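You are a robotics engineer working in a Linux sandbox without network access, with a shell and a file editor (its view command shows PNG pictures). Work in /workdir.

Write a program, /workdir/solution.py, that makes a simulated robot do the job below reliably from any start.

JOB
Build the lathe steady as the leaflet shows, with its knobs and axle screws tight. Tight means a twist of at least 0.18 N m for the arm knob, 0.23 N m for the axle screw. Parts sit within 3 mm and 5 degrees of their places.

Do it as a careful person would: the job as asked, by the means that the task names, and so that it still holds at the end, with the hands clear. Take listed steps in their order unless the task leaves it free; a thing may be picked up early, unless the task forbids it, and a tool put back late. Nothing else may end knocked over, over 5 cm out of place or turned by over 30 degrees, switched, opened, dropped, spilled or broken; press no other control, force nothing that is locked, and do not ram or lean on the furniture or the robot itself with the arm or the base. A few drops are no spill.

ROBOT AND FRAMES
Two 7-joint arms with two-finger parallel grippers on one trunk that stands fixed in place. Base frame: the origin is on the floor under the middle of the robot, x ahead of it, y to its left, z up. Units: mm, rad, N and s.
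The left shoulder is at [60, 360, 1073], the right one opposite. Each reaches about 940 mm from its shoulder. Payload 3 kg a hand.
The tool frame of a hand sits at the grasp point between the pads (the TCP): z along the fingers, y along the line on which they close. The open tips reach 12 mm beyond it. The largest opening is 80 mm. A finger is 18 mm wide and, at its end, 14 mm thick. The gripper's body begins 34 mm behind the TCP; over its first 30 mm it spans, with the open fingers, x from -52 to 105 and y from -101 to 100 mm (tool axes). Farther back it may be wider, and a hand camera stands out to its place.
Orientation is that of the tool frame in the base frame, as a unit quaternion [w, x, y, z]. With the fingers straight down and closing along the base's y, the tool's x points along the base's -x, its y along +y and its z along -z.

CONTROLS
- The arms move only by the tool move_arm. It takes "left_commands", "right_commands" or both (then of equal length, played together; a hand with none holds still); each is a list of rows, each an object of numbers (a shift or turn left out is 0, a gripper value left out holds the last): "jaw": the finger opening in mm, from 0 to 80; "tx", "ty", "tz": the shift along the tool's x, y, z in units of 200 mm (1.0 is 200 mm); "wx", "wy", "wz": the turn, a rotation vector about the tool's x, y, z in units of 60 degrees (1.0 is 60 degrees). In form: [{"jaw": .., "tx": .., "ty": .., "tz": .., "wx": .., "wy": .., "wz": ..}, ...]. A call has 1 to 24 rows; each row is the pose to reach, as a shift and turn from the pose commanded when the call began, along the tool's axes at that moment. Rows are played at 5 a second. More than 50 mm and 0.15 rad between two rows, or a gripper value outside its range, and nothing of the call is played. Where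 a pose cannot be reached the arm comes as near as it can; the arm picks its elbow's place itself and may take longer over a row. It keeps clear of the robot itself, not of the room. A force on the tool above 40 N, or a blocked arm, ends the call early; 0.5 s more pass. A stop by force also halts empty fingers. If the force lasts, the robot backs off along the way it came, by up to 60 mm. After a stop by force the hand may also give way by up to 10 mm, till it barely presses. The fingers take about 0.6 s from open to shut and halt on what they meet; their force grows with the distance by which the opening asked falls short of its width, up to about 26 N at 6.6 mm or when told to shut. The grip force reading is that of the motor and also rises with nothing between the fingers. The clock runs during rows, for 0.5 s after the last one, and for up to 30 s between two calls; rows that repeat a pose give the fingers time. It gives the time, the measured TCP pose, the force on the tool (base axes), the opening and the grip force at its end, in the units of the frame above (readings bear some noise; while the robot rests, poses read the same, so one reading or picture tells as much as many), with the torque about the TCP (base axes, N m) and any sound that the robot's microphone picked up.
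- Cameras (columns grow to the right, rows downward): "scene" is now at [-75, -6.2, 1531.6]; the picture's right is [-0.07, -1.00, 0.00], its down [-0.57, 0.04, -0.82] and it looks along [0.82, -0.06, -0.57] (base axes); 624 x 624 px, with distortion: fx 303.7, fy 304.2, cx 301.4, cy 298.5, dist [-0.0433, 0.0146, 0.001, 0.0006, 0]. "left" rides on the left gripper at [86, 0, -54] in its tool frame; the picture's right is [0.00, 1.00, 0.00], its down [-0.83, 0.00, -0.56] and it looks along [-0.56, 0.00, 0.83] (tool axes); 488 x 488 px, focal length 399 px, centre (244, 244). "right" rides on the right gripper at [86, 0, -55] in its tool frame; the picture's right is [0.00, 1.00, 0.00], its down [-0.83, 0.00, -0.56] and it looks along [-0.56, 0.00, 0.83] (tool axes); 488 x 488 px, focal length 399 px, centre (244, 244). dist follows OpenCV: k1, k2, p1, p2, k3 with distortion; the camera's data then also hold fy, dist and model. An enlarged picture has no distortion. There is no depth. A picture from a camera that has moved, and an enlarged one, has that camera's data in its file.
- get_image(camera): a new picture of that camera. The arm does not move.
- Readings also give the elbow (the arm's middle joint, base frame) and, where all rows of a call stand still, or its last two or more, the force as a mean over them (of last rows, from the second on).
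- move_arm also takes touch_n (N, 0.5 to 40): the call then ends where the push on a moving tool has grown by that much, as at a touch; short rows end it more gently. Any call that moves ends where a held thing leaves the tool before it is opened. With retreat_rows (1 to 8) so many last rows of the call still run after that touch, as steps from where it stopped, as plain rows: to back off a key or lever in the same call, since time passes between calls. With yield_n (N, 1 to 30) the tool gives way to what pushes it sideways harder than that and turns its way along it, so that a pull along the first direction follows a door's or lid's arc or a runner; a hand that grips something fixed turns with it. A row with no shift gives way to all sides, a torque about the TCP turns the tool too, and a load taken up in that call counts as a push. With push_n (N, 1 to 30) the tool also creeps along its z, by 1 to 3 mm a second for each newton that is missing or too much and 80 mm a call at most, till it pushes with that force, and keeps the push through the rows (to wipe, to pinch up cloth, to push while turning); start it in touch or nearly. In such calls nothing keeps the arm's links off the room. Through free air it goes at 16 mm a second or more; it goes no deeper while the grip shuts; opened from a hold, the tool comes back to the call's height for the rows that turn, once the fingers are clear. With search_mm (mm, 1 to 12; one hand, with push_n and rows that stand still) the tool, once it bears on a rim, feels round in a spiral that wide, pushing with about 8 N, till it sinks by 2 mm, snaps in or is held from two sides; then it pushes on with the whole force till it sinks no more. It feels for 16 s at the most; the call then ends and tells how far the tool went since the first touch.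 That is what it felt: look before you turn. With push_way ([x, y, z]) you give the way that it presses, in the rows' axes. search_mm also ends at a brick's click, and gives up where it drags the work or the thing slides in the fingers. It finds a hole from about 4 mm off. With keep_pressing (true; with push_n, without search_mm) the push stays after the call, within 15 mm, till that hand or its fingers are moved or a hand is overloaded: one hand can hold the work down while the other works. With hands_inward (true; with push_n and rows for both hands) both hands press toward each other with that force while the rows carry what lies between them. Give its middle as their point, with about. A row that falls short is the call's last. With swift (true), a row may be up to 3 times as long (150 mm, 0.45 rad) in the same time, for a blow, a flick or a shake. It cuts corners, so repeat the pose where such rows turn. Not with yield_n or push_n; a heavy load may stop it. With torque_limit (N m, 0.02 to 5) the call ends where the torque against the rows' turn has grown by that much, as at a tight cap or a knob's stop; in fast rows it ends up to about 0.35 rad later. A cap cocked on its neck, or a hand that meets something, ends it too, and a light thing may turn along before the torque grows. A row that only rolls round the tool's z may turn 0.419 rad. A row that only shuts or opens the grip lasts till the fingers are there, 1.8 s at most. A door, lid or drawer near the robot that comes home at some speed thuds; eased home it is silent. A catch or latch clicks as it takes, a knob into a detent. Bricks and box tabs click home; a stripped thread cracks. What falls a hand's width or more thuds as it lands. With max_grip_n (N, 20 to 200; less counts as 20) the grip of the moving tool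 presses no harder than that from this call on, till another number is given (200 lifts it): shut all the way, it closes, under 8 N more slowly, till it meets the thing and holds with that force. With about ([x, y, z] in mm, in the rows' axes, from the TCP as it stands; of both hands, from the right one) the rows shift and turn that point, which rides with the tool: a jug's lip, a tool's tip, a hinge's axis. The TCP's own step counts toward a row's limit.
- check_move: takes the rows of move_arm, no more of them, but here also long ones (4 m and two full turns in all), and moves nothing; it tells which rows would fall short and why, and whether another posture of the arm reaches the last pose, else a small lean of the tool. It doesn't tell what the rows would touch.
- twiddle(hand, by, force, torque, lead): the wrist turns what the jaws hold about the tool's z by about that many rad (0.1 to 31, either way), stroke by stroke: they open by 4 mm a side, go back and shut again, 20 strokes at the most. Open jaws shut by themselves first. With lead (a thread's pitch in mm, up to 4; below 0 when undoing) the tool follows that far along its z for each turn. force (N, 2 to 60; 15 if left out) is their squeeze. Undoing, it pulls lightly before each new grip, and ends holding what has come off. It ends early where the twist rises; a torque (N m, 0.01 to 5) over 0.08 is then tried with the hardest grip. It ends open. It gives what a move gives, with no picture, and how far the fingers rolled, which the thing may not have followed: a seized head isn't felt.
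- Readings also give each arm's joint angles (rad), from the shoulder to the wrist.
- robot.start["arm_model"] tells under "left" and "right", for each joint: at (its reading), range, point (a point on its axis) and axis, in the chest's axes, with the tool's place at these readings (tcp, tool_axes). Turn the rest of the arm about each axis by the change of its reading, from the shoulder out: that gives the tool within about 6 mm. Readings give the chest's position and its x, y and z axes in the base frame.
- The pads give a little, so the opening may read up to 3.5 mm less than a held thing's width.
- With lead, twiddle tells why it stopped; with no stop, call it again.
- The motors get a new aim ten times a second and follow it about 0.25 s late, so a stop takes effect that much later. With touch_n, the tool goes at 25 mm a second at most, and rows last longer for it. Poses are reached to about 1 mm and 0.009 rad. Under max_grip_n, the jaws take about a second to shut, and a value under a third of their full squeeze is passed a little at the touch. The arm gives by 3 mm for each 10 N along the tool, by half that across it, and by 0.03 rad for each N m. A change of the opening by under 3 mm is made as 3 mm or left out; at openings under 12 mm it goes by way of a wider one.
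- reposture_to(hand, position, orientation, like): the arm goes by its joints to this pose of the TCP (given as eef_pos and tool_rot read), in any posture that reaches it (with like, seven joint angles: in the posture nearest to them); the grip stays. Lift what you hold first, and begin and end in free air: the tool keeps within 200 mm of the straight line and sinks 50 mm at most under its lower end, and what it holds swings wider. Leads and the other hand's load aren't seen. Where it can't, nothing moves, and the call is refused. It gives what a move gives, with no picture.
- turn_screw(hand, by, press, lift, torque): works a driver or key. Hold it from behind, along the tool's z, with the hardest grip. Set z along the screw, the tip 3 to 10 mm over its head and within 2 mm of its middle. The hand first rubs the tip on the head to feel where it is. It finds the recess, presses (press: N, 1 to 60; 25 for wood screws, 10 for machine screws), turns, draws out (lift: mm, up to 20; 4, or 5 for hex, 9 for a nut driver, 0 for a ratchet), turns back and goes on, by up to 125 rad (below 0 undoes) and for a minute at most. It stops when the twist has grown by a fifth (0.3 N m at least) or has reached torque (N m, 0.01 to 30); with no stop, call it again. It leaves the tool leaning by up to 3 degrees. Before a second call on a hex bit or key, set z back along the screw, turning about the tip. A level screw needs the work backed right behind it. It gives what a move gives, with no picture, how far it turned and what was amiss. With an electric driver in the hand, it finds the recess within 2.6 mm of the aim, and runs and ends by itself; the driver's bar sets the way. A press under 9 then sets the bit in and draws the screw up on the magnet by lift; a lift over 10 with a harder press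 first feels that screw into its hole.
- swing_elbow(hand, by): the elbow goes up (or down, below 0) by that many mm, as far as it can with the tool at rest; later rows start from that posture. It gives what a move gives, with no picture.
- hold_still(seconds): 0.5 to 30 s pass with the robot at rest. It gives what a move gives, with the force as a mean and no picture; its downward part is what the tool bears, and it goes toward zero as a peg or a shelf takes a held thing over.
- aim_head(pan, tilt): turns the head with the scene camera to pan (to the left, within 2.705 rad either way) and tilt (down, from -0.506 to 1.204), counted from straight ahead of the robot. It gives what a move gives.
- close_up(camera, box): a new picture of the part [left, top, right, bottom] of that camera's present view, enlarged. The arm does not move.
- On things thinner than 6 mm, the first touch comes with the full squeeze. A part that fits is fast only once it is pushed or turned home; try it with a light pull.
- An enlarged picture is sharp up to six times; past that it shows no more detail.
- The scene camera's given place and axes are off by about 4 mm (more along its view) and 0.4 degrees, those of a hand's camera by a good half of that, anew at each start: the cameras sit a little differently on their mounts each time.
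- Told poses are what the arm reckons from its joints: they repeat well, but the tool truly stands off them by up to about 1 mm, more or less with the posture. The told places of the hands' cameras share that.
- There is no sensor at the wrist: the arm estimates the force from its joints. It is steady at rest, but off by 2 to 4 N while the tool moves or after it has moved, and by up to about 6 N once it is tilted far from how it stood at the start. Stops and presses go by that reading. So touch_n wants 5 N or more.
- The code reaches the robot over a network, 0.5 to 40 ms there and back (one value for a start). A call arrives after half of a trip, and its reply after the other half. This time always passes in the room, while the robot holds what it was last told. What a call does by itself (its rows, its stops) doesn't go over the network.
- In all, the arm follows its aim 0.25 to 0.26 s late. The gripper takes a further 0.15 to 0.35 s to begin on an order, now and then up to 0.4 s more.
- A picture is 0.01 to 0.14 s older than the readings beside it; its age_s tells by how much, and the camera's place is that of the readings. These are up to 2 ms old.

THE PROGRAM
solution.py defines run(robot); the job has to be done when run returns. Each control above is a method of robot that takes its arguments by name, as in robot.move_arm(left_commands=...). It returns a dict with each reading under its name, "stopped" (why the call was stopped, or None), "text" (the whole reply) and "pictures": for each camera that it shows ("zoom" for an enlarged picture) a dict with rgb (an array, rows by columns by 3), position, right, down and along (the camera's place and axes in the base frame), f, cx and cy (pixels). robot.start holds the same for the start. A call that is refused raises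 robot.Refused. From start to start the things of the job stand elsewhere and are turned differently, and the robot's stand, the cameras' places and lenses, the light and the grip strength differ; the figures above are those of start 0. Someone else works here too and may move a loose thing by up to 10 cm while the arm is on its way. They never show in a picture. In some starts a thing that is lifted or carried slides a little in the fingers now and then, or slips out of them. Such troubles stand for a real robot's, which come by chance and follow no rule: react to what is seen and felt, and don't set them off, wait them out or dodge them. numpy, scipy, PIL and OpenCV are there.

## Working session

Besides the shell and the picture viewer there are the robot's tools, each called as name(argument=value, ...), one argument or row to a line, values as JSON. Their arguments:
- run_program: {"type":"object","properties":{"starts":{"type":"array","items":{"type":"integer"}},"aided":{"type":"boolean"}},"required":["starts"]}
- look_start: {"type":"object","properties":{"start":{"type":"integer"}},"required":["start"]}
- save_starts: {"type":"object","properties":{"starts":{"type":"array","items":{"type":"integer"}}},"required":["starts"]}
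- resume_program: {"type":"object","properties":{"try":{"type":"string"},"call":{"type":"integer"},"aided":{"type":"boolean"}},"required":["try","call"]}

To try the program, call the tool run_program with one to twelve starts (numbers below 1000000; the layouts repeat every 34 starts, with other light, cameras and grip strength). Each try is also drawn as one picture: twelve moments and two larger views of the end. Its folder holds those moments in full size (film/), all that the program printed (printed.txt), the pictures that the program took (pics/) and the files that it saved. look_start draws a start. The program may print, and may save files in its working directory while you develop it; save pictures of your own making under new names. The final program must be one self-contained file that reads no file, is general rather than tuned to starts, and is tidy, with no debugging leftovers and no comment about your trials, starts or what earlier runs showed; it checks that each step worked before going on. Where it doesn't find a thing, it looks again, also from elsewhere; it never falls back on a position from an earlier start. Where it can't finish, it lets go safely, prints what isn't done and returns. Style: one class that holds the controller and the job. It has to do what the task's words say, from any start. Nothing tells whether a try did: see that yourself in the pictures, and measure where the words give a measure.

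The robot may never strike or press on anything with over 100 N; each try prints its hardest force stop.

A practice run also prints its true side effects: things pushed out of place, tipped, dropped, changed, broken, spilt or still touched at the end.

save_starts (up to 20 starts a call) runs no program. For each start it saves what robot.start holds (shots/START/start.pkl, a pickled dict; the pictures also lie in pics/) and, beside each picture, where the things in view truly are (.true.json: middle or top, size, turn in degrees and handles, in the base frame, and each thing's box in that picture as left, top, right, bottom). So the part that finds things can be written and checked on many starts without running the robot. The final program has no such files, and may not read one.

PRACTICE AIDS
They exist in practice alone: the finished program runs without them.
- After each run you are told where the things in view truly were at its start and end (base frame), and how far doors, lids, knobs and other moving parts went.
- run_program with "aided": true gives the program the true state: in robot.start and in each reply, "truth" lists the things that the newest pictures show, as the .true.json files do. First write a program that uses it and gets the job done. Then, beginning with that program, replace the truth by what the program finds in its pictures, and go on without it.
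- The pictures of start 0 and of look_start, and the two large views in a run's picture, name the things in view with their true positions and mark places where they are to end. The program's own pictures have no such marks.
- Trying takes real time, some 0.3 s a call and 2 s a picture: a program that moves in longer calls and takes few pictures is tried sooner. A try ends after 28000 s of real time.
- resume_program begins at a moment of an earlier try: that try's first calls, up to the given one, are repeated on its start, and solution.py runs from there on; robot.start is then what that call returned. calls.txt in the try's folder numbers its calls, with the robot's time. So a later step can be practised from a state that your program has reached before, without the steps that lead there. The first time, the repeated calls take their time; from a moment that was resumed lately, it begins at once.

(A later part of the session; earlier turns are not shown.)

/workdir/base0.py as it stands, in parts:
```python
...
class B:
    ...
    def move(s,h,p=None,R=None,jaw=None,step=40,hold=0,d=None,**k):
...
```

View /workdir/pics/m.png

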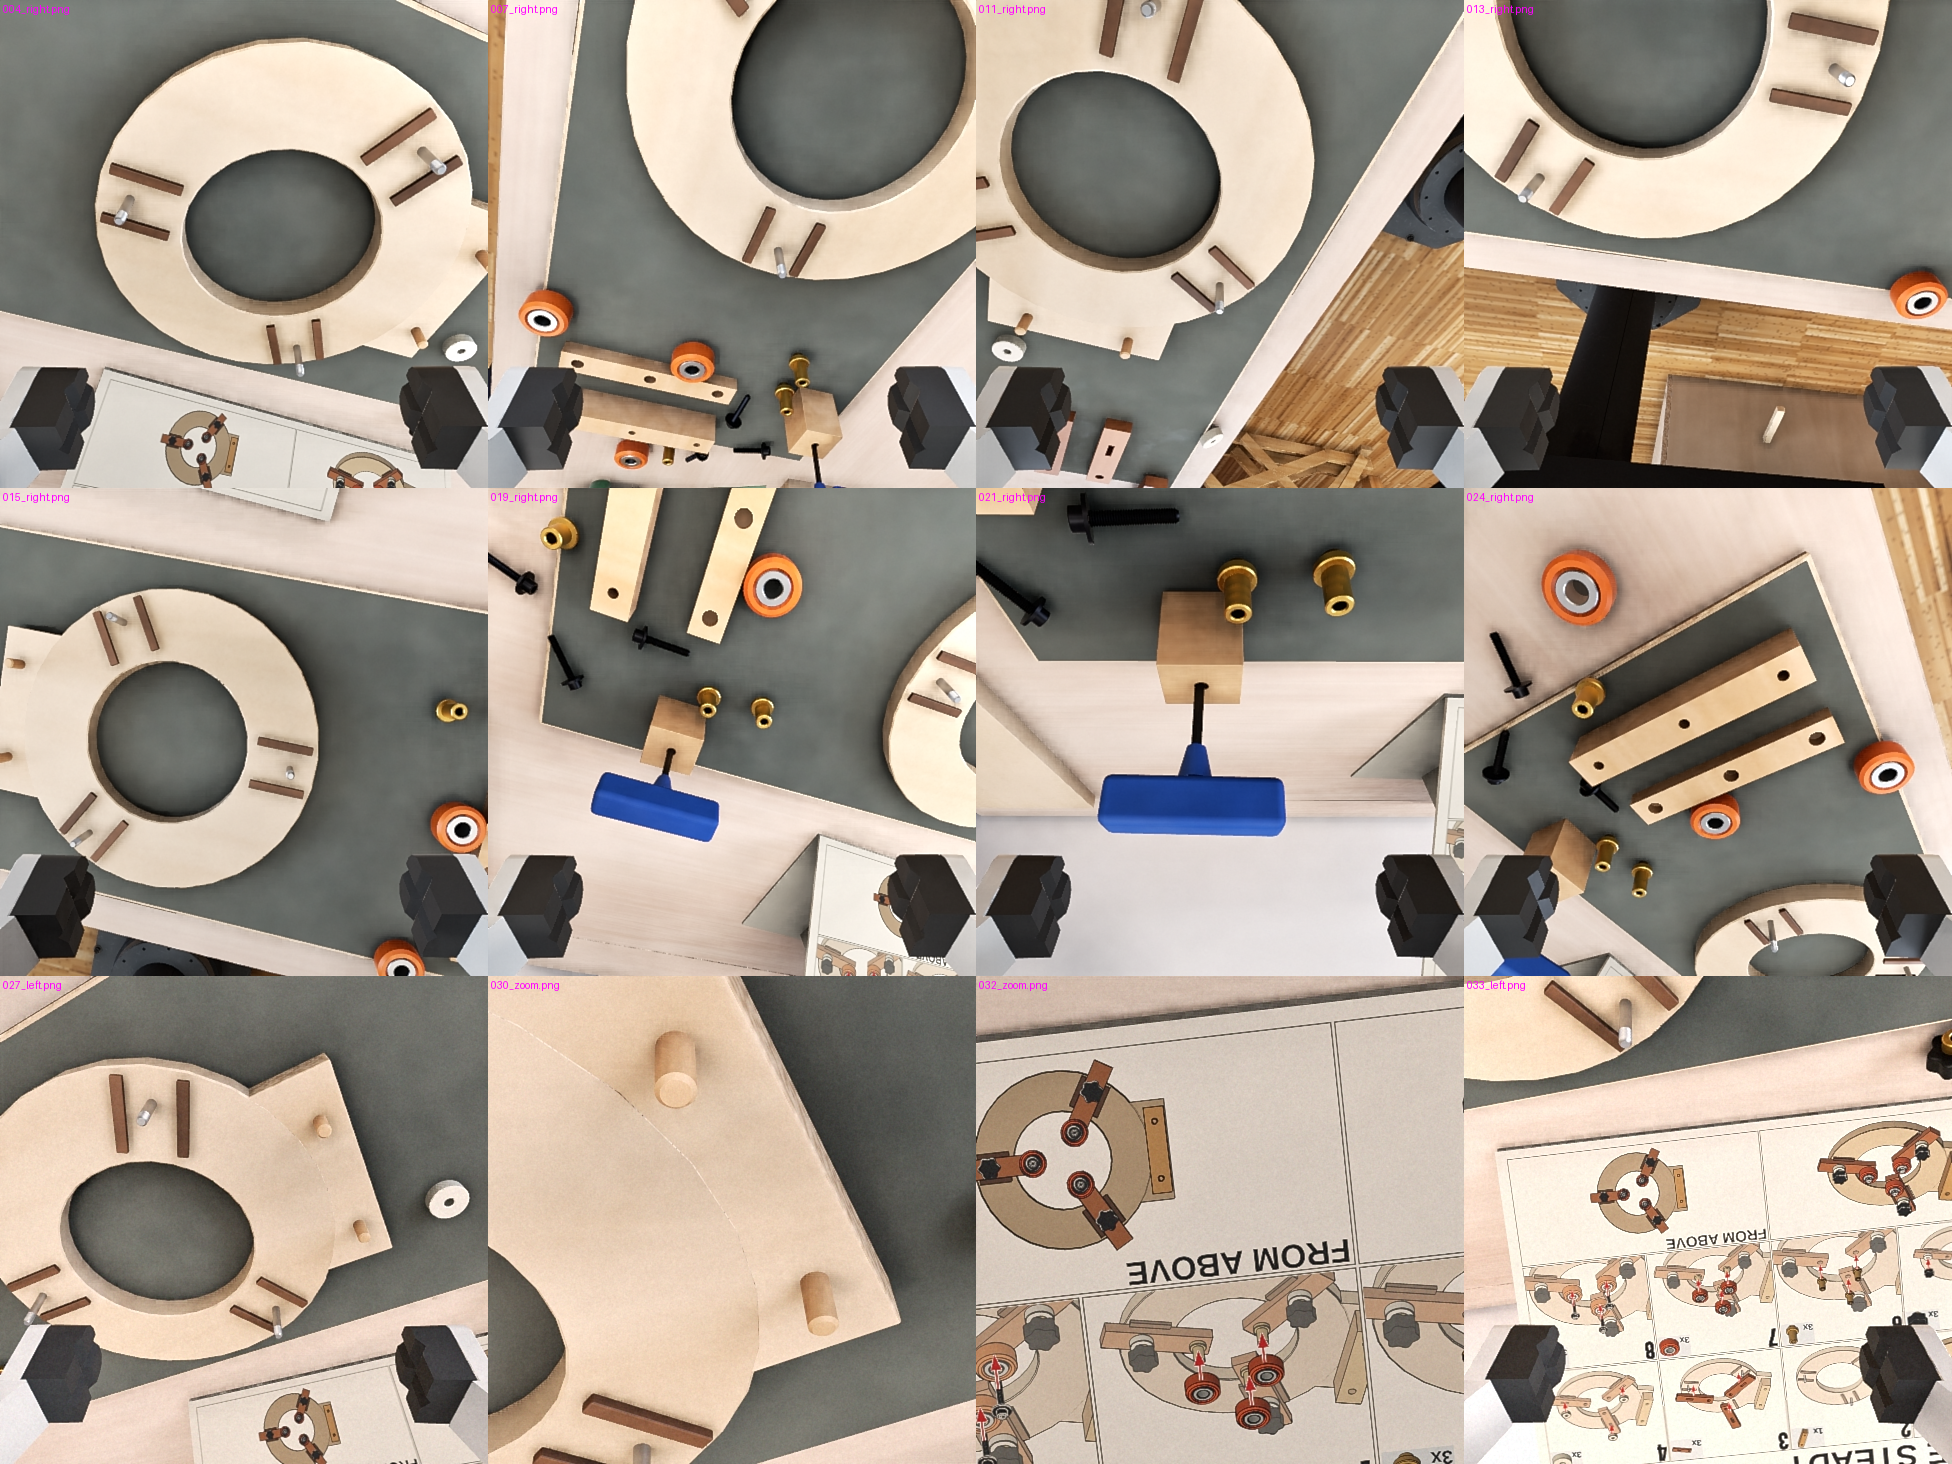

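```bash
cd /workdir
mkdir -p src; cat > src/a_geo.py <<'E'
"""Builds the lathe steady shown on the leaflet with a two-armed robot.

Units are mm, rad, N and s. A pose is a 4 x 4 matrix; a part's own z axis
points up when the part is mounted, and its origin lies on its lowest face.
"""
from types import SimpleNamespace as Bag

import cv2
import numpy as np
from scipy.optimize import least_squares
from scipy.spatial.transform import Rotation

deg = np.radians
UP = np.array([0.0, 0.0, 1.0])
HANDS = ("left", "right")


# ---------------------------------------------------------------- poses

def unit(v):
    v = np.asarray(v, float)
    return v / (np.linalg.norm(v) + 1e-12)


def turn(vector):
    """Rotation matrix of a rotation vector."""
    return cv2.Rodrigues(np.asarray(vector, float))[0]


def turn_vector(matrix):
    return Rotation.from_matrix(matrix).as_rotvec()


def heading(angle):
    return np.array([np.cos(angle), np.sin(angle), 0.0])


def bearing(v):
    return float(np.arctan2(v[1], v[0]))


def wrap(angle, period=2 * np.pi):
    return (angle + period / 2) % period - period / 2


def angle_between(a, b):
    return float(np.arccos(np.clip(unit(a) @ unit(b), -1, 1)))


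def pose(position=(0, 0, 0), rotation=None):
    result = np.eye(4)
    result[:3, 3] = position
    if rotation is not None:
        result[:3, :3] = rotation
    return result


def level_pose(position, yaw=0.0):
    return pose(position, turn(UP * yaw))


def apply(frame, points):
    return np.asarray(points, float) @ frame[:3, :3].T + frame[:3, 3]


def inverse(frame):
    return pose(-frame[:3, :3].T @ frame[:3, 3], frame[:3, :3].T)


def shifted(frame, shift):
    return pose(frame[:3, 3] + shift, frame[:3, :3])


def turned(frame, vector, about):
    """The frame turned by a rotation vector about a point."""
    rotation = turn(vector)
    return pose(about + rotation @ (frame[:3, 3] - about), rotation @ frame[:3, :3])


def swing(a, b):
    """Rotation vector of the shortest turn from direction a to direction b."""
    axis = np.cross(a, b)
    if np.linalg.norm(axis) < 1e-9:
        axis = np.cross(a, [0.6, 0.8, 0.1])
    return unit(axis) * angle_between(a, b)


def blend(a, b, share):
    """The pose that lies a share of the way from a to b."""
    spin = turn_vector(b[:3, :3] @ a[:3, :3].T)
    return pose(a[:3, 3] + share * (b[:3, 3] - a[:3, 3]), turn(spin * share) @ a[:3, :3])


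def tool_pose(position, yaw, lean=0.0, toward=0.0):
    """Fingers down with the camera on the side of yaw + pi, then leaned so
    that the fingers point a little toward the bearing `toward`."""
    tip = turn(np.cross(heading(toward), UP) * lean)
    return pose(position, tip @ turn(UP * yaw) @ np.diag([-1.0, 1.0, -1.0]))


# ---------------------------------------------------------------- solids

def circle(radius, z, centre=(0, 0), corners=32):
    a = np.arange(corners) * 2 * np.pi / corners
    return np.c_[centre[0] + radius * np.cos(a), centre[1] + radius * np.sin(a), np.full(corners, float(z))]


def rectangle(length, width, z, centre=(0, 0)):
    signs = np.array([[1, 1], [-1, 1], [-1, -1], [1, -1]])
    return np.c_[signs * [length / 2, width / 2] + centre, np.full(4, float(z))]


def cylinder(radius, low, high, centre=(0, 0), chamfer=0.0, corners=32):
    rings = [(radius - chamfer, low), (radius, low + chamfer), (radius, high - chamfer), (radius - chamfer, high)]
    cloud = np.vstack([circle(r, z, centre, corners) for r, z in rings[:None if chamfer else 0] or rings[1:3]])
    return Bag(round=True, frame=pose([*centre, (low + high) / 2]), cloud=cloud, bore=0.0,
               half=np.array([radius, radius, (high - low) / 2]))


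def block(length, width, low, high, centre=(0, 0), yaw=0.0):
    frame = level_pose([*centre, (low + high) / 2], yaw)
    half = np.array([length, width, high - low]) / 2
    cloud = apply(frame, np.vstack([rectangle(length, width, z) for z in (-half[2], half[2])]))
    return Bag(round=False, frame=frame, cloud=cloud, half=half)


def placed(frame, solid):
    return Bag(**{**vars(solid), "frame": frame @ solid.frame, "cloud": apply(frame, solid.cloud)})


def distance(solid, points):
    """Signed distance of points from a solid."""
    local = (points - solid.frame[:3, 3]) @ solid.frame[:3, :3]
    if solid.round:
        radius = np.hypot(local[..., 0], local[..., 1])
        radial = radius - solid.half[0]
        if solid.bore:
            radial = np.maximum(radial, solid.bore - radius)
        gaps = np.stack([radial, np.abs(local[..., 2]) - solid.half[2]], -1)
    else:
        gaps = np.abs(local) - solid.half
    return np.sqrt((np.maximum(gaps, 0) ** 2).sum(-1)) + np.minimum(gaps.max(-1), 0)


def layer(*solids, dark=False, marks=()):
    """Solids of one colour. Marks are the outlines of openings: (polygon, direction that it faces)."""
    return Bag(solids=solids, dark=dark, marks=marks)


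E
cat > src/c_fit.py <<'E'
# ---------------------------------------------------------------- pictures

def project(shot, points):
    local = (np.asarray(points, float) - shot.frame[:3, 3]) @ shot.frame[:3, :3]
    return local[..., :2] / np.maximum(local[..., 2:], 1e-3) * shot.f + shot.centre


def unproject(shot, pixels, z):
    """Where the rays through pixels meet the level z."""
    flat = (np.asarray(pixels, float) - shot.centre) / shot.f
    rays = np.concatenate([flat, np.ones_like(flat[..., :1])], -1) @ shot.frame[:3, :3].T
    return shot.frame[:3, 3] + rays * (z - shot.frame[2, 3]) / np.minimum(rays[..., 2:], -1e-3)


def scale_at(shot, point):
    """Pixels per mm at a point."""
    return shot.f / max((point - shot.frame[:3, 3]) @ shot.frame[:3, 2], 1.0)


def sample(image, pixels):
    pixels = np.asarray(pixels, np.float32)
    return cv2.remap(image, pixels[..., 0], pixels[..., 1], cv2.INTER_LINEAR, borderMode=cv2.BORDER_REPLICATE)


def hull(pixels):
    """Indices of the convex hull, running so that (dy, -dx) points outward."""
    return cv2.convexHull(pixels.astype(np.float32), returnPoints=False)[:, 0]


def depth_inside(polygon, pixels):
    """How far pixels lie inside a convex polygon."""
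    along = np.roll(polygon, -1, 0) - polygon
    outward = along[:, ::-1] * [1, -1] / (np.hypot(*along.T)[:, None] + 1e-9)
    return ((polygon * outward).sum(1) - pixels @ outward.T).min(1)


def paint(mask, pixels, value=1):
    corners = cv2.convexHull(np.round(np.clip(pixels, -3e3, 3e3) * 16).astype(np.int32))
    cv2.fillConvexPoly(mask, corners, value, cv2.LINE_8, 4)


def trace(points, pixels, spacing):
    """Evenly spaced samples of a closed outline: points, pixels and outward normals."""
    along = np.roll(pixels, -1, 0) - pixels
    lengths = np.hypot(*along.T) + 1e-9
    ends = np.cumsum(lengths)
    steps = np.linspace(0, ends[-1], int(np.clip(ends[-1] / spacing, 8, 400)), endpoint=False) + 0.01
    edge = np.minimum(np.searchsorted(ends, steps), len(ends) - 1)
    share = (1 - (ends[edge] - steps) / lengths[edge])[:, None]
    spots = points[edge] + share * (np.roll(points, -1, 0) - points)[edge]
    return spots, pixels[edge] + share * along[edge], along[edge][:, ::-1] * [1, -1] / lengths[edge, None]


def outline(shot, layers, frame, cover=(), spacing=4.0):
    """The visible outline of a model: points (in its frame), normals (in the picture), dark inside or not."""
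    eye = apply(inverse(frame), shot.frame[:3, 3])
    covers = [pixels[hull(pixels)] for pixels in (project(shot, solid.cloud) for solid in cover)]
    found = []
    for part in reversed(layers):
        loops = [(solid.cloud, part.dark) for solid in part.solids]
        loops += [(points, True) for points, facing in part.marks if unit(eye - points[0]) @ facing > 0.25]
        shapes = []
        for points, _ in loops:
            pixels = project(shot, apply(frame, points))
            order = hull(pixels)
            shapes.append((points[order], pixels[order]))
        bodies = [pixels for _, pixels in shapes[:len(part.solids)]]
        for index, (points, corners) in enumerate(shapes):
            spots, pixels, normals = trace(points, corners, spacing)
            seen = np.ones(len(spots), bool)
            for other in covers:
                seen &= depth_inside(other, pixels) < -2.0
            if index < len(bodies):
                for other in bodies[:index] + bodies[index + 1:]:
                    seen &= depth_inside(other, pixels) < -0.3
            found.append(np.c_[spots, normals, np.full(len(spots), loops[index][1])][seen])
        covers += bodies
    found = np.vstack(found)
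    pixels = project(shot, apply(frame, found[:, :3]))
    seen = ((pixels > 3) & (pixels < shot.size - 4)).all(1)
    found = found[seen]
    if len(found):
        found = found[sample(shot.free, pixels[seen][None])[0] > 0]
    return found[:, :3], found[:, 3:5], found[:, 5] > 0


def edge_strength(step, dark):
    """Strength of colour steps (outside minus inside); around a dark thing only a rise counts."""
    return np.where(dark, np.maximum(step.mean(-1), 0), np.sqrt((step ** 2).mean(-1)))


def find_edges(shot, pixels, normals, dark, reach):
    """Offset along each normal, and strength, of the best edge within reach."""
    stride = max(0.5, reach / 8)
    width = max(2, int(round(0.8 / stride)))
    count = int(np.ceil(reach / stride)) + 1
    offsets = np.arange(-count - width, count + width + 1) * stride
    line = pixels[:, None] + offsets[:, None] * normals[:, None]
    across = normals[:, None, ::-1] * [1, -1] * max(1.0, stride)
    profile = sum(sample(shot.image, line + k * across) for k in (-1, 0, 1)) / 3
    profile = cv2.blur(profile, (3, 1))
    strength = edge_strength(profile[:, 2 * width:] - profile[:, :-2 * width], dark[:, None])
    offsets = offsets[width:-width]
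    before, here, after = strength[:, :-2], strength[:, 1:-1], strength[:, 2:]
    merit = np.sqrt(here) * ((here >= before) & (here > after)) * np.exp(-0.7 * (offsets[1:-1] / reach) ** 2)
    rows, best = np.arange(len(pixels)), merit.argmax(1)
    a, b, c = before[rows, best], here[rows, best], after[rows, best]
    fine = np.clip(0.5 * (a - c) / np.minimum(a - 2 * b + c, -1e-6), -0.5, 0.5)
    return offsets[best + 1] + fine * stride, b * (merit[rows, best] > 0)


def best_shift(shot, pixels, normals, dark, reach):
    """The shift in the picture, within reach, that lays an outline best on edges."""
    stride = max(1.0, reach / 9)
    grid = np.arange(-9, 10) * stride
    shifts = np.stack(np.meshgrid(grid, grid), -1).reshape(-1, 2)
    shifts = shifts[np.hypot(*shifts.T) <= reach + 0.01]
    few = slice(None, None, max(1, len(pixels) // 150))
    spots, span = pixels[few] + shifts[:, None], normals[few] * max(1.5, stride)
    strength = edge_strength(sample(shot.image, spots + span) - sample(shot.image, spots - span), dark[few])
    merit = (strength / (strength + 20)).mean(1) * (1 - 0.1 * (np.hypot(*shifts.T) / reach) ** 2)
    return shifts[merit.argmax()]


def fit(shots, layers, frame, doubt, reach=3.0, cover=(), middle=(0, 0, 0)):
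    """Lays a model on the edges of pictures, starting from a pose.

    doubt holds the standard deviations of that pose (shifts along and turns
    about the base axes), reach how far (mm) the outline may have to move.
    """
    start, doubt = frame, np.maximum(np.asarray(doubt, float), 1e-5)
    prior = np.diag(doubt ** -2.0)
    result = Bag(pose=frame, match=0.0, pairs=[], seen=0)
    for stage, share in enumerate((1.0, 0.45, 0.45, 0.25, 0.15, 0.1, 0.0, 0.0)):
        centre = apply(frame, middle)
        rows, misses, weights, widths, hits, result.pairs = [], [], [], [], [], []
        for shot in shots:
            scale = scale_at(shot, centre)
            points, normals, dark = outline(shot, layers, frame, cover, max(3.0, 0.8 * scale))
            if len(points) < 8:
                continue
            world = apply(frame, points)
            pixels = project(shot, world)
            span = max(2.0, 0.35 * scale, share * reach * scale)
            if stage == 0:
                offsets = normals @ best_shift(shot, pixels, normals, dark, span)
                strength = np.full(len(points), 30.0)
            else:
                offsets, strength = find_edges(shot, pixels, normals, dark, span)
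            depth = (world - shot.frame[:3, 3]) @ shot.frame[:3, 2]
            slope = np.c_[normals * shot.f, -((pixels - shot.centre) * normals).sum(1)] / depth[:, None]
            slope = slope @ shot.frame[:3, :3].T
            noise = max(0.5, 0.12 * scale, 0.3 * span if stage else 0) * np.sqrt(max(1, len(points) / 40))
            sure = strength ** 2 / (strength ** 2 + 10 ** 2)
            rows.append(np.c_[slope, np.cross(world - centre, slope) * (stage > 0)] / noise)
            misses.append(offsets / noise)
            weights.append(sure)
            widths.append(np.full(len(points), (0.4 if stage else 9) * span / noise))
            hits.append(sure * (np.abs(offsets) < max(1.2, 0.3 * scale)))
            result.pairs.append((shot, points, pixels + offsets[:, None] * normals, normals, sure))
        if not rows:
            return Bag(pose=start, match=0.0, pairs=[], seen=0)
        rows, misses, weights, widths, hits = map(np.concatenate, (rows, misses, weights, widths, hits))
        gone = np.r_[centre - apply(start, middle), turn_vector(frame[:3, :3] @ start[:3, :3].T)]
        step = np.zeros(6)
        for _ in range(4):
            weight = weights / (1 + ((misses - rows @ step) / widths) ** 2) ** 2
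            step = np.linalg.solve(rows.T @ (rows * weight[:, None]) + prior, rows.T @ (weight * misses) - prior @ gone)
        frame = shifted(turned(frame, step[3:], centre), step[:3])
        result.pose, result.match, result.seen = frame, float(hits.mean()), len(hits)
    return result


E
cat > dev.py <<'E'
import json, glob, sys, os
from PIL import Image
for f in sorted(glob.glob('/workdir/src/[a-e]_*.py')): exec(compile(open(f).read(),f,'exec'))
def load(f,fingers=True):
    p=json.load(open(f[:-4]+'.json')); rgb=np.array(Image.open(f).convert('RGB'))
    A=np.c_[p['right'],p['down'],p['along']]; U,_,V=np.linalg.svd(A)
    s=Bag(frame=pose(p['position'],U@V),f=p['f'],centre=np.array([p['cx'],p['cy']])-0.5,image=rgb.astype(np.float32),size=np.array(rgb.shape[1::-1]),free=np.ones(rgb.shape[:2],np.uint8),rgb=rgb,name=f)
    if fingers and 'zoom' not in f: s.free[345:,:112]=0; s.free[345:,385:]=0
    return s
def draw(shot,layers,frame,im=None,k=1,col=(255,0,255),cover=()):
    if im is None: im=cv2.resize(np.ascontiguousarray(shot.image.astype(np.uint8)),None,fx=k,fy=k,interpolation=cv2.INTER_CUBIC)
    P,N,D=outline(shot,layers,frame,cover,spacing=3)
    for u in project(shot,apply(frame,P)):
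        x,y=np.round((u+0.5)*k-0.5).astype(int); im[y:y+1+(k>1),x:x+1+(k>1)]=col
    return im
def sheet(ims,cols,out='/workdir/pics/m.png'):
    h=max(i.shape[0] for i in ims); w=max(i.shape[1] for i in ims); rows=-(-len(ims)//cols)
    M=np.zeros((rows*h,cols*w,3),np.uint8)
    for k,i in enumerate(ims): M[k//cols*h:k//cols*h+i.shape[0],k%cols*w:k%cols*w+i.shape[1]]=i
    Image.fromarray(M).save(out)
E
cat > meas.py <<'E'
from dev import *
np.set_printoptions(precision=2,suppress=True,linewidth=160)
def ring(d):
    rails=[block(d['rl'],d['rw'],18,18+d['rh'],(heading(a)*d['rr']+heading(a+np.pi/2)*s*d['ro'])[:2],a) for a in deg([0,120,240]) for s in (1,-1)]
    return [layer(cylinder(d['R'],0,18,corners=40),block(60,d['tw'],0,18,(-d['tab']+30,0))),layer(*rails,dark=True),
      layer(*[cylinder(3,18,46,heading(a)[:2]*d['sr'],chamfer=0.01) for a in deg([0,120,240])],*[cylinder(d['dr'],18,18+d['dh'],(-d['dx'],s*d['dy']),chamfer=0.8) for s in (1,-1)])]
def bundle(shots,make,d,free,frames,cam=None,doubt=[3,3,3,.03,.03,.03],reach=3,mid=(0,0,0),iters=3):
    """coordinate search on shape with per-shot or common pose"""
    def cost(d,frames,re=0.6):
        tot=0; out=[]
        for ss,fr in zip(shots,frames):
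            r=fit(ss,make(d),fr,doubt,re,middle=mid); out.append(r.pose)
            for shot,P,U,N,W in r.pairs:
                e=((project(shot,apply(r.pose,P))-U)*N).sum(1)/scale_at(shot,r.pose[:3,3]); tot+=(W*np.exp(-0.5*(e/0.25)**2)).mean()
        return tot,out
    c,frames=cost(d,frames,reach)
    for st in (1,0.5,0.25,0.1)[:iters+1]:
        for k in free:
            c,frames=cost(d,frames)
            for sg in (1,-1):
                while True:
                    e={**d,k:d[k]+sg*st}; c2,f2=cost(e,frames)
                    if c2>c: c,d,frames=c2,e,f2
                    else: break
        print(round(c/len(shots),3),{k:round(v,2) for k,v in d.items()})
    return d,frames
if __name__=='__main__':
    D='runs/010_start0/pics/'
    shots=[load(D+n+'.png') for n in ('004_right','007_right','011_right','015_right','027_left','030_zoom')]
    d=dict(R=123,tw=136,tab=152,rl=44,rw=6,rh=4,rr=92,ro=17.5,sr=100,dr=4,dh=12,dx=134,dy=40)
    F=level_pose([755,-64.5,749],-np.pi/2)
    d,fr=bundle([[s] for s in shots],ring,d,[k for k in d if k!='R'],[F]*6,reach=5,iters=2)
    for f in fr: print(f[:3,3],np.degrees(turn_vector(f[:3,:3]@F[:3,:3].T)))
    sheet([draw(shots[i],ring(d),fr[i],k=2)[100:850] for i in (4,5)],2)
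E
time python3 meas.py
```

```text
0.552 {'R': 123, 'tw': 138, 'tab': 152, 'rl': 37, 'rw': 6, 'rh': 4, 'rr': 92, 'ro': 17.5, 'sr': 103, 'dr': 1, 'dh': 6, 'dx': 134, 'dy': 40}
0.662 {'R': 123, 'tw': 138, 'tab': 148.0, 'rl': 37, 'rw': 6.5, 'rh': 3.5, 'rr': 92, 'ro': 17.5, 'sr': 102.5, 'dr': 0.5, 'dh': 6, 'dx': 134, 'dy': 41.0}
0.681 {'R': 123, 'tw': 137.75, 'tab': 148.0, 'rl': 37.25, 'rw': 6.5, 'rh': 3.5, 'rr': 92, 'ro': 17.75, 'sr': 102.75, 'dr': 0.5, 'dh': 6, 'dx': 133.75, 'dy': 41.25}
[754.47 -64.95 751.48] [ 1.01  0.49 -0.26]
[752.9  -63.33 754.53] [0.33 0.54 0.04]
[751.97 -65.5  754.6 ] [-0.48 -0.09  0.01]
[752.97 -66.11 755.15] [-0.05 -0.06  0.07]
[753.97 -60.99 750.19] [-0.11  0.22  0.31]
[754.55 -60.72 749.86] [-0.51  0.14  0.36]
real	0m37.089s
user	0m37.045s
sys	0m0.112s
```

View /workdir/pics/m.png

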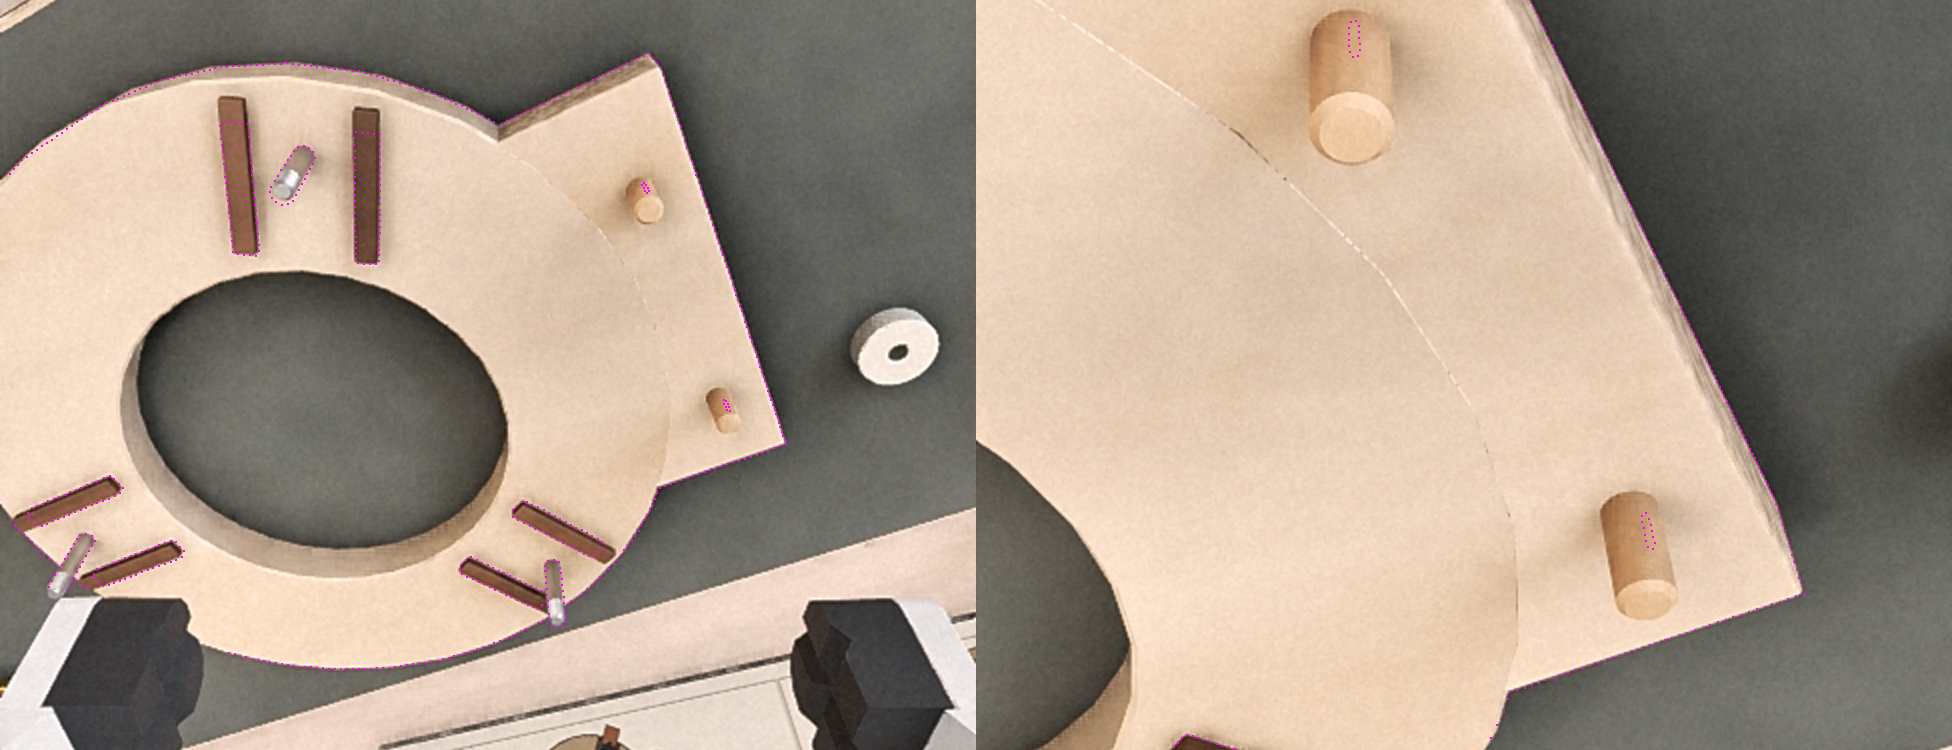

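```bash
cd /workdir; cat > meas.py <<'E'
from dev import *
from scipy.spatial import cKDTree
np.set_printoptions(precision=2,suppress=True,linewidth=160)
def corr(s,c):
    return Bag(**{**vars(s),'frame':s.frame@pose(c[:3],turn(c[3:]/1000))})
def bundle(shots,hands,make,d,free,F,fd,cams,camsig=(2,2,2.5,4,4,4),reaches=(3,2,1,0.6,0.4),mid=(0,0,0),per=0.0):
    names=sorted(set(hands)); d=dict(d); fd=np.array(fd,float)+1e-6
    x=np.r_[[d[k] for k in free],np.zeros(6),np.concatenate([cams[h] for h in names]),np.zeros(3*len(shots))]; x0=x.copy(); n=len(free)
    def un(x):
        dd={**d,**dict(zip(free,x[:n]))}; G=shifted(turned(F,x[n+3:n+6]/100,apply(F,mid)),x[n:n+3])
        cs={h:x[n+6+6*i:n+12+6*i] for i,h in enumerate(names)}; o=x[-3*len(shots):].reshape(-1,3)
        ss=[corr(s,cs[h]) for s,h in zip(shots,hands)]
        for s,oo in zip(ss,o): s.frame=shifted(s.frame,oo)
        return dd,G,cs,ss
    for re in reaches:
        dd,G,cs,ss=un(x); M=make(dd); obs=[]
        for s in ss:
            sc=scale_at(s,apply(G,mid)); P,N,D=outline(s,M,G,spacing=3); U=project(s,apply(G,P)); o,st=find_edges(s,U,N,D,max(2,re*sc))
            obs.append((U+o[:,None]*N,N,st**2/(st**2+100),sc))
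        def res(x):
            dd,G,cs,ss=un(x); M=make(dd); r=[]
            for s,(E,N,W,sc) in zip(ss,obs):
                P,N2,D=outline(s,M,G,spacing=1.5); U=project(s,apply(G,P))
                i=cKDTree(np.c_[U,N2*15]).query(np.c_[E,N*15])[1]
                e=((U[i]-E)*N2[i]).sum(1)/sc; c=max(0.15,re*0.3)
                r.append(W*np.sign(e)*np.sqrt(np.log1p((e/c)**2))*c/0.4)
            return np.r_[np.concatenate(r),x[n:n+6]/(fd*[1,1,1,100,100,100]),(x[n+6:-3*len(shots)]-x0[n+6:-3*len(shots)])/np.tile(camsig,len(names)),x[-3*len(shots):]/(per+1e-3)]
        for it in range(2):
            r0=res(x); J=np.stack([(res(x+0.05*e)-r0)/0.05 for e in np.eye(len(x))],1)
            x=x-np.linalg.solve(J.T@J+0.3*np.eye(len(x)),J.T@r0)
    dd,G,cs,ss=un(x); print({k:round(float(v),2) for k,v in dd.items()}); print(' pose',G[:3,3],'axis',G[:3,2],'yaw',round(np.degrees(bearing(G[:3,0])),2),cs,'rms',np.sqrt((r0**2).mean()).round(2))
    return dd,G,cs,ss
def ring(d,n=32):
    rails=[block(d['rl'],d['rw'],18,18+d['rh'],(heading(a)*d['rr']+heading(a+np.pi/2)*s*d['ro'])[:2],a) for a in deg([0,120,240]) for s in (1,-1)]
    return [layer(cylinder(d['R'],0,18,corners=n),block(60,d['tw'],0,18,(-d['tab']+30,0))),layer(*rails,dark=True),
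      layer(*[cylinder(d['sd'],18,d['sh'],heading(a)[:2]*d['sr'],chamfer=0.01) for a in deg([0,120,240])],*[cylinder(d['dr'],18,18+d['dh'],(-d['dx'],s*d['dy']),chamfer=0.8) for s in (1,-1)])]
if __name__=='__main__':
    D='runs/010_start0/pics/'
    ns=('004_right','007_right','011_right','013_right','015_right','019_right','027_left','030_zoom')
    shots=[load(D+n+'.png') for n in ns]; hands=['right' if 'right' in n else 'left' for n in ns]
    d=dict(R=123,tw=138,tab=149,rl=45,rw=6,rh=4,rr=95,ro=17.5,sr=102.5,dr=4,dh=14,dx=134,dy=41,sd=3,sh=45.5)
    F=level_pose([755,-63.5,749],-np.pi/2)
    cams={'right':np.zeros(6),'left':np.zeros(6)}
    d,G,cams,ss=bundle(shots,hands,ring,d,list(d),F,[3,3,0,0,0,.02],cams,reaches=(6,4,3,2,1,.6,.4),per=0.1)
    s=ss[4]; a=np.radians(np.arange(0,360,0.5))
    for r0 in (d['R'],65):
        P=apply(G,np.c_[np.cos(a)*r0,np.sin(a)*r0,np.full(len(a),18)]); U=project(s,P); U2=project(s,apply(G,np.c_[np.cos(a)*(r0+1),np.sin(a)*(r0+1),np.full(len(a),18)])); N=U2-U; k=np.hypot(*N.T)
        o,st=find_edges(s,U,N/k[:,None],np.zeros(len(a),bool),3); r=r0+o/k; m=np.abs(r-np.median(r))<1
        print(np.median(r),sorted([(round(abs((np.exp(1j*q*a)*(r-np.median(r))*m).mean()),3),q,round(np.angle((np.exp(1j*q*a)*(r-np.median(r))*m).mean()),2)) for q in range(16,70)])[-2:])
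    sheet([draw(ss[i],ring(d),G,k=2)[100:750,:800] for i in (6,7)],2)
E
time python3 meas.py
```

```text
{'R': 125.75, 'tw': 140.23, 'tab': 151.41, 'rl': 44.64, 'rw': 6.73, 'rh': 3.64, 'rr': 97.25, 'ro': 18.05, 'sr': 104.74, 'dr': 4.07, 'dh': 16.55, 'dx': 135.27, 'dy': 40.13, 'sd': 2.96, 'sh': 45.3}
 pose [753.72 -62.94 749.  ] axis [0. 0. 1.] yaw -90.05 {'left': array([ 1.69,  2.54, -4.96,  9.77, -7.13,  5.77]), 'right': array([ 0.98,  1.31,  0.22,  8.38, -6.21,  0.81])} rms 0.46
125.15428615273146 [(np.float64(0.028), 19, np.float64(2.71)), (np.float64(0.107), 32, np.float64(3.08))]
67.19068136383811 [(np.float64(0.02), 25, np.float64(-2.03)), (np.float64(0.021), 22, np.float64(0.72))]
real	0m30.331s
user	0m30.427s
sys	0m0.055s
```

```bash
cd /workdir; cat > meas2.py <<'E'
from meas import *
import pickle
D='runs/010_start0/pics/'
ns=('004_right','007_right','011_right','013_right','015_right','019_right','027_left','030_zoom')
shots=[load(D+n+'.png') for n in ns]; hands=['right' if 'right' in n else 'left' for n in ns]
d=dict(R=125,tw=140,tab=150,rl=44,rw=6,rh=4,rr=96.5,ro=18,sr=104,dr=4,dh=16,dx=135,dy=40,sd=3,sh=45.5)
F=level_pose([755,-62.5,749],-np.pi/2)
cams={'right':np.zeros(6),'left':np.zeros(6)}
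d,G,cams,ss=bundle(shots,hands,ring,d,[k for k in d if k!='R'],F,[1,1,0.5,0,0,.02],cams,reaches=(5,3,2,1,.6,.4),per=0.1)
for s in ss:
    r=fit([s],ring(d),G,[3,3,3,.03,.03,.03],1); print(r.pose[:3,3]-G[:3,3],turn_vector(r.pose[:3,:3]@G[:3,:3].T)*1000,round(r.match,2))
pickle.dump(cams,open('cams0.pkl','wb'))
sheet([draw(ss[i],ring(d),G,k=2)[100:750,150:850] for i in (6,7)],2)
E
time python3 meas2.py
```

```text
{'R': 125.0, 'tw': 139.42, 'tab': 150.64, 'rl': 44.39, 'rw': 6.72, 'rh': 3.62, 'rr': 96.75, 'ro': 17.97, 'sr': 104.19, 'dr': 4.06, 'dh': 16.7, 'dx': 134.67, 'dy': 39.87, 'sd': 2.95, 'sh': 45.22}
 pose [753.48 -63.4  751.46] axis [0. 0. 1.] yaw -90.07 {'left': array([ 1.02,  4.25, -5.62,  9.87, -7.95,  5.88]), 'right': array([ 0.86,  2.97, -0.52, 10.99, -5.66,  1.33])} rms 0.47
[-0.29 -0.19 -0.69] [-16.56  13.95  -3.74] 0.92
[ 0.26 -0.37  0.48] [11.31 15.85 -2.07] 0.97
[ 0.01 -0.47  0.97] [-18.61  -8.9   -3.09] 0.96
[ 0.59 -0.42  1.76] [  4.51 -13.8   -2.63] 0.98
[-0.17 -0.2  -0.22] [ 3.72 -8.86 -0.11] 0.98
[ 0.36  0.55 -2.4 ] [-10.54  15.68  -3.87] 0.94
[-0.19  0.04  0.37] [-0.94  9.22 -1.94] 0.93
[ 0.01 -0.03  0.4 ] [-2.34  3.41  0.03] 0.91
real	0m27.290s
user	0m27.393s
sys	0m0.036s
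```

View /workdir/pics/m.png

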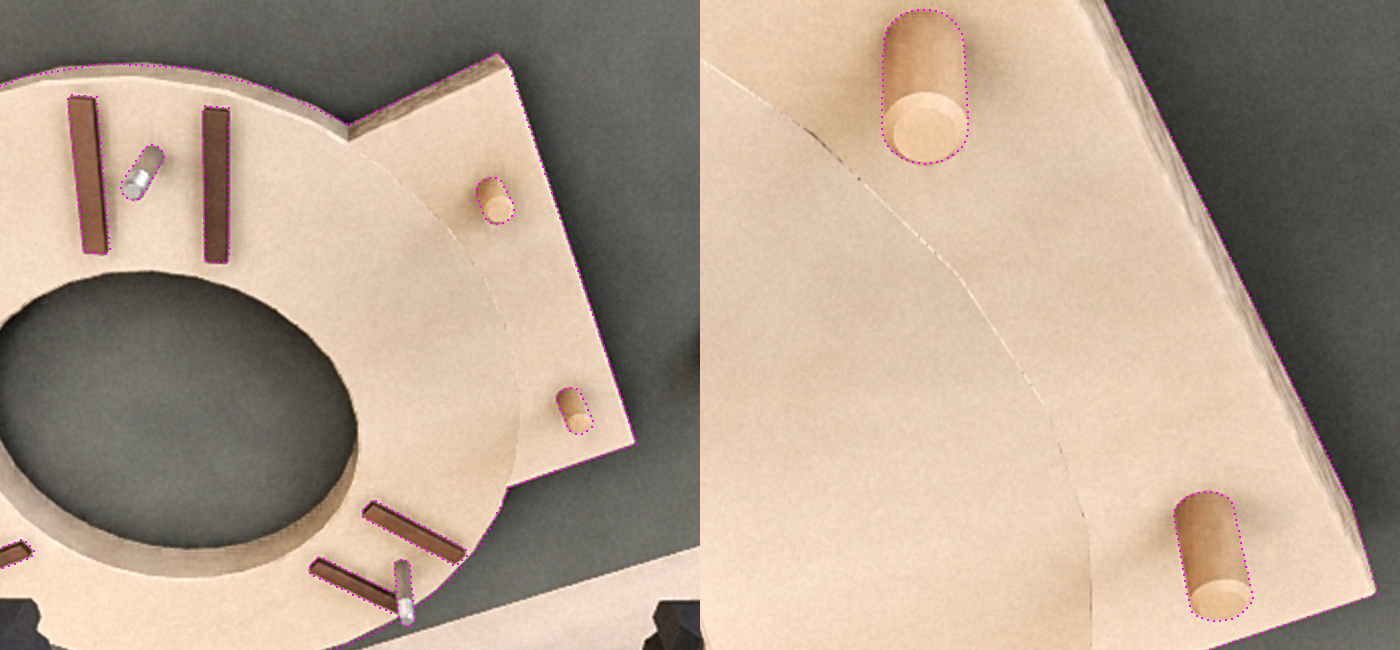

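```bash
cd /workdir; python3 - <<'E'
s=open('meas.py').read()
s=s.replace("18,18+d['rh']","d['th'],d['th']+d['rh']").replace("0,18,corners","0,d['th'],corners").replace("d['tw'],0,18,","d['tw'],0,d['th'],").replace("d['sd'],18,","d['sd'],d['th'],").replace("18,18+d['dh']","d['th'],d['th']+d['dh']")
s=s.replace("        for s,oo in zip(ss,o): s.frame=shifted(s.frame,oo)","        for s,oo in zip(ss,o): s.frame=shifted(s.frame,oo); s.f=s.f*(1+dd.get('df',0)/300)")
open('meas.py','w').write(s)
s=open('meas2.py').read()
s=s.replace("d=dict(R=125,","d=dict(th=16,df=0,R=125,").replace("sh=45.5","sh=44")
open('meas2.py','w').write(s)
E
time python3 meas2.py
```

```text
{'th': 18.44, 'df': -3.59, 'R': 125.0, 'tw': 139.33, 'tab': 150.76, 'rl': 44.39, 'rw': 6.75, 'rh': 3.48, 'rr': 96.76, 'ro': 17.96, 'sr': 104.22, 'dr': 4.02, 'dh': 16.62, 'dx': 134.85, 'dy': 39.81, 'sd': 2.94, 'sh': 45.27}
 pose [753.48 -63.37 751.83] axis [0. 0. 1.] yaw -90.14 {'left': array([ 1.57,  5.23, -3.51, 11.92, -9.57,  6.6 ]), 'right': array([ 0.33,  3.8 ,  1.94, 13.09, -4.29,  2.49])} rms 0.48
[-0.25 -0.21 -0.77] [-14.18  14.46  -2.33] 0.93
[ 0.21 -0.54  0.4 ] [13.56 13.09  0.05] 0.98
[ 0.03 -0.34  0.65] [-19.22  -8.31  -2.81] 0.97
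[ 0.5  -0.34  1.47] [  4.64 -15.64  -2.67] 0.99
[-0.1  -0.29  0.26] [ 2.82 -9.95 -0.05] 0.98
[ 0.15  0.9  -1.92] [-5.03 17.58 -2.08] 0.95
[-0.24  0.03  0.56] [-2.1   9.53 -2.77] 0.93
[ 0.14 -0.07  0.54] [-2.64  6.45  0.38] 0.91
real	0m28.548s
user	0m28.616s
sys	0m0.064s
```

```bash
cd /workdir; cat runs/010_start0/pics/004_right.json runs/010_start0/pics/030_zoom.json; echo; cat > meas3.py <<'E'
from meas import *
D='runs/010_start0/pics/'
ns=('004_right','007_right','011_right','013_right','015_right','019_right','024_right')
shots=[load(D+n+'.png') for n in ns]
d=dict(th=18,R=125,tw=140,tab=150,rl=44.4,rw=6.7,rh=3.6,rr=96.7,ro=18,sr=104,dr=4,dh=16,dx=135,dy=40,sd=3,sh=45.5)
F=level_pose([755,-62.5,749],-np.pi/2)
pairs=[]
for s in shots[:6]:
    r=fit([s],ring(d),F,[5,5,5,.03,.03,.03],6); r=fit([s],ring(d),r.pose,[5,5,5,.03,.03,.03],1); pairs+=r.pairs
    print(r.pose[:3,3]-F[:3,3],turn_vector(r.pose[:3,:3]@F[:3,:3].T)*1000,round(r.match,2), s.frame[:3,3])
def res(x,free):
    x=x*free; G=level_pose(F[:3,3]+x[:3],-np.pi/2+x[3]/1000); out=[]
    for s,P,U,N,W in pairs:
        s=corr(s,x[4:10]); P=P.copy(); P[P[:,2]<1,2]+=x[15]
        u=(project(s,apply(G,P))-s.centre)/s.f; u=u*(1+x[14]/100*(u**2).sum(1,keepdims=True))
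        u=u*s.f*[1+x[10]/100,1+(x[10]+x[11])/100]+s.centre+x[12:14]
        out.append(((u-U)*N).sum(1)*W)
    return np.r_[np.concatenate(out),x*0.01]
for name,idx in [('none',[]),('f',[10]),('fy',[11]),('c',[12,13]),('k1',[14]),('th',[15]),('all',range(10,16))]:
    free=np.zeros(16); free[:10]=1; free[list(idx)]=1
    r=least_squares(res,np.zeros(16),args=(free,),loss='cauchy',f_scale=0.4); print(name,round(r.cost,1),np.median(np.abs(r.fun)).round(3),r.x*free)
E
python3 meas3.py
```

```text
{"position": [617.8, -138.5, 994.9], "right": [-0.3416, 0.9398, -0.0028], "down": [0.7787, 0.2847, 0.5591], "along": [0.5263, 0.1889, -0.8291], "f": 398.6, "cx": 244.0, "cy": 244.0, "age_s": 0.034}{"position": [645.7, 106.2, 898.6], "right": [0.4176, 0.9063, 0.0654], "down": [0.642, -0.3453, 0.6846], "along": [0.6429, -0.2439, -0.726], "f": 748.1, "cx": 244.0, "cy": 244.0, "age_s": 0.026}
[-1.69 -0.34  1.65] [-6.66  6.46  0.24] 0.92 [ 617.8 -138.5  994.9]
[-0.82 -1.41  2.01] [4.36 9.62 0.4 ] 0.97 [669.6 -29.7 995.3]
[-2.67 -1.    2.04] [-6.41 -0.68  0.7 ] 0.95 [ 727.7 -190.9  994.9]
[-1.63 -1.87  2.47] [ 0.48 -4.69  0.21] 0.97 [782.6 -94.6 994.9]
[-2.84 -2.37  1.42] [-0.12 -1.22  1.19] 0.97 [ 807.8 -148.9 1090. ]
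[-0.91  1.33 -1.01] [-6.14  0.77 -3.13] 0.94 [ 679.  -359.  1034.7]
none 138.3 0.285 [-1.62 -1.1  -1.5   0.22 -1.23 -3.82  2.56 -6.36  1.38  1.04  0.    0.    0.    0.    0.    0.  ]
f 138.1 0.281 [-1.62 -1.1  -1.4   0.09 -1.28 -3.7   2.89 -6.1   1.54  1.18 -0.17  0.    0.    0.    0.    0.  ]
fy 138.3 0.285 [-1.62 -1.1  -1.5   0.22 -1.24 -3.82  2.56 -6.38  1.38  1.04 -0.    0.    0.    0.    0.    0.  ]
c 137.8 0.284 [-1.62 -1.1  -1.35 -0.08 -1.24 -3.51  2.3  -8.08  1.77  1.23 -0.   -0.    0.18  1.05  0.    0.  ]
k1 135.4 0.282 [-1.64 -1.09 -1.5   0.16 -1.38 -3.93  3.09 -6.85  1.86  1.21  0.    0.    0.    0.   -0.86  0.  ]
th 134.9 0.284 [-1.61 -1.12 -1.52 -0.   -1.42 -3.83  2.55 -6.44  2.01  1.44 -0.    0.   -0.    0.    0.    1.17]
all 130.7 0.271 [-1.64 -1.1  -1.34 -0.21 -1.51 -3.75  3.26 -7.69  2.25  1.63 -0.16  0.04 -0.03  0.51 -0.84  1.32]
```

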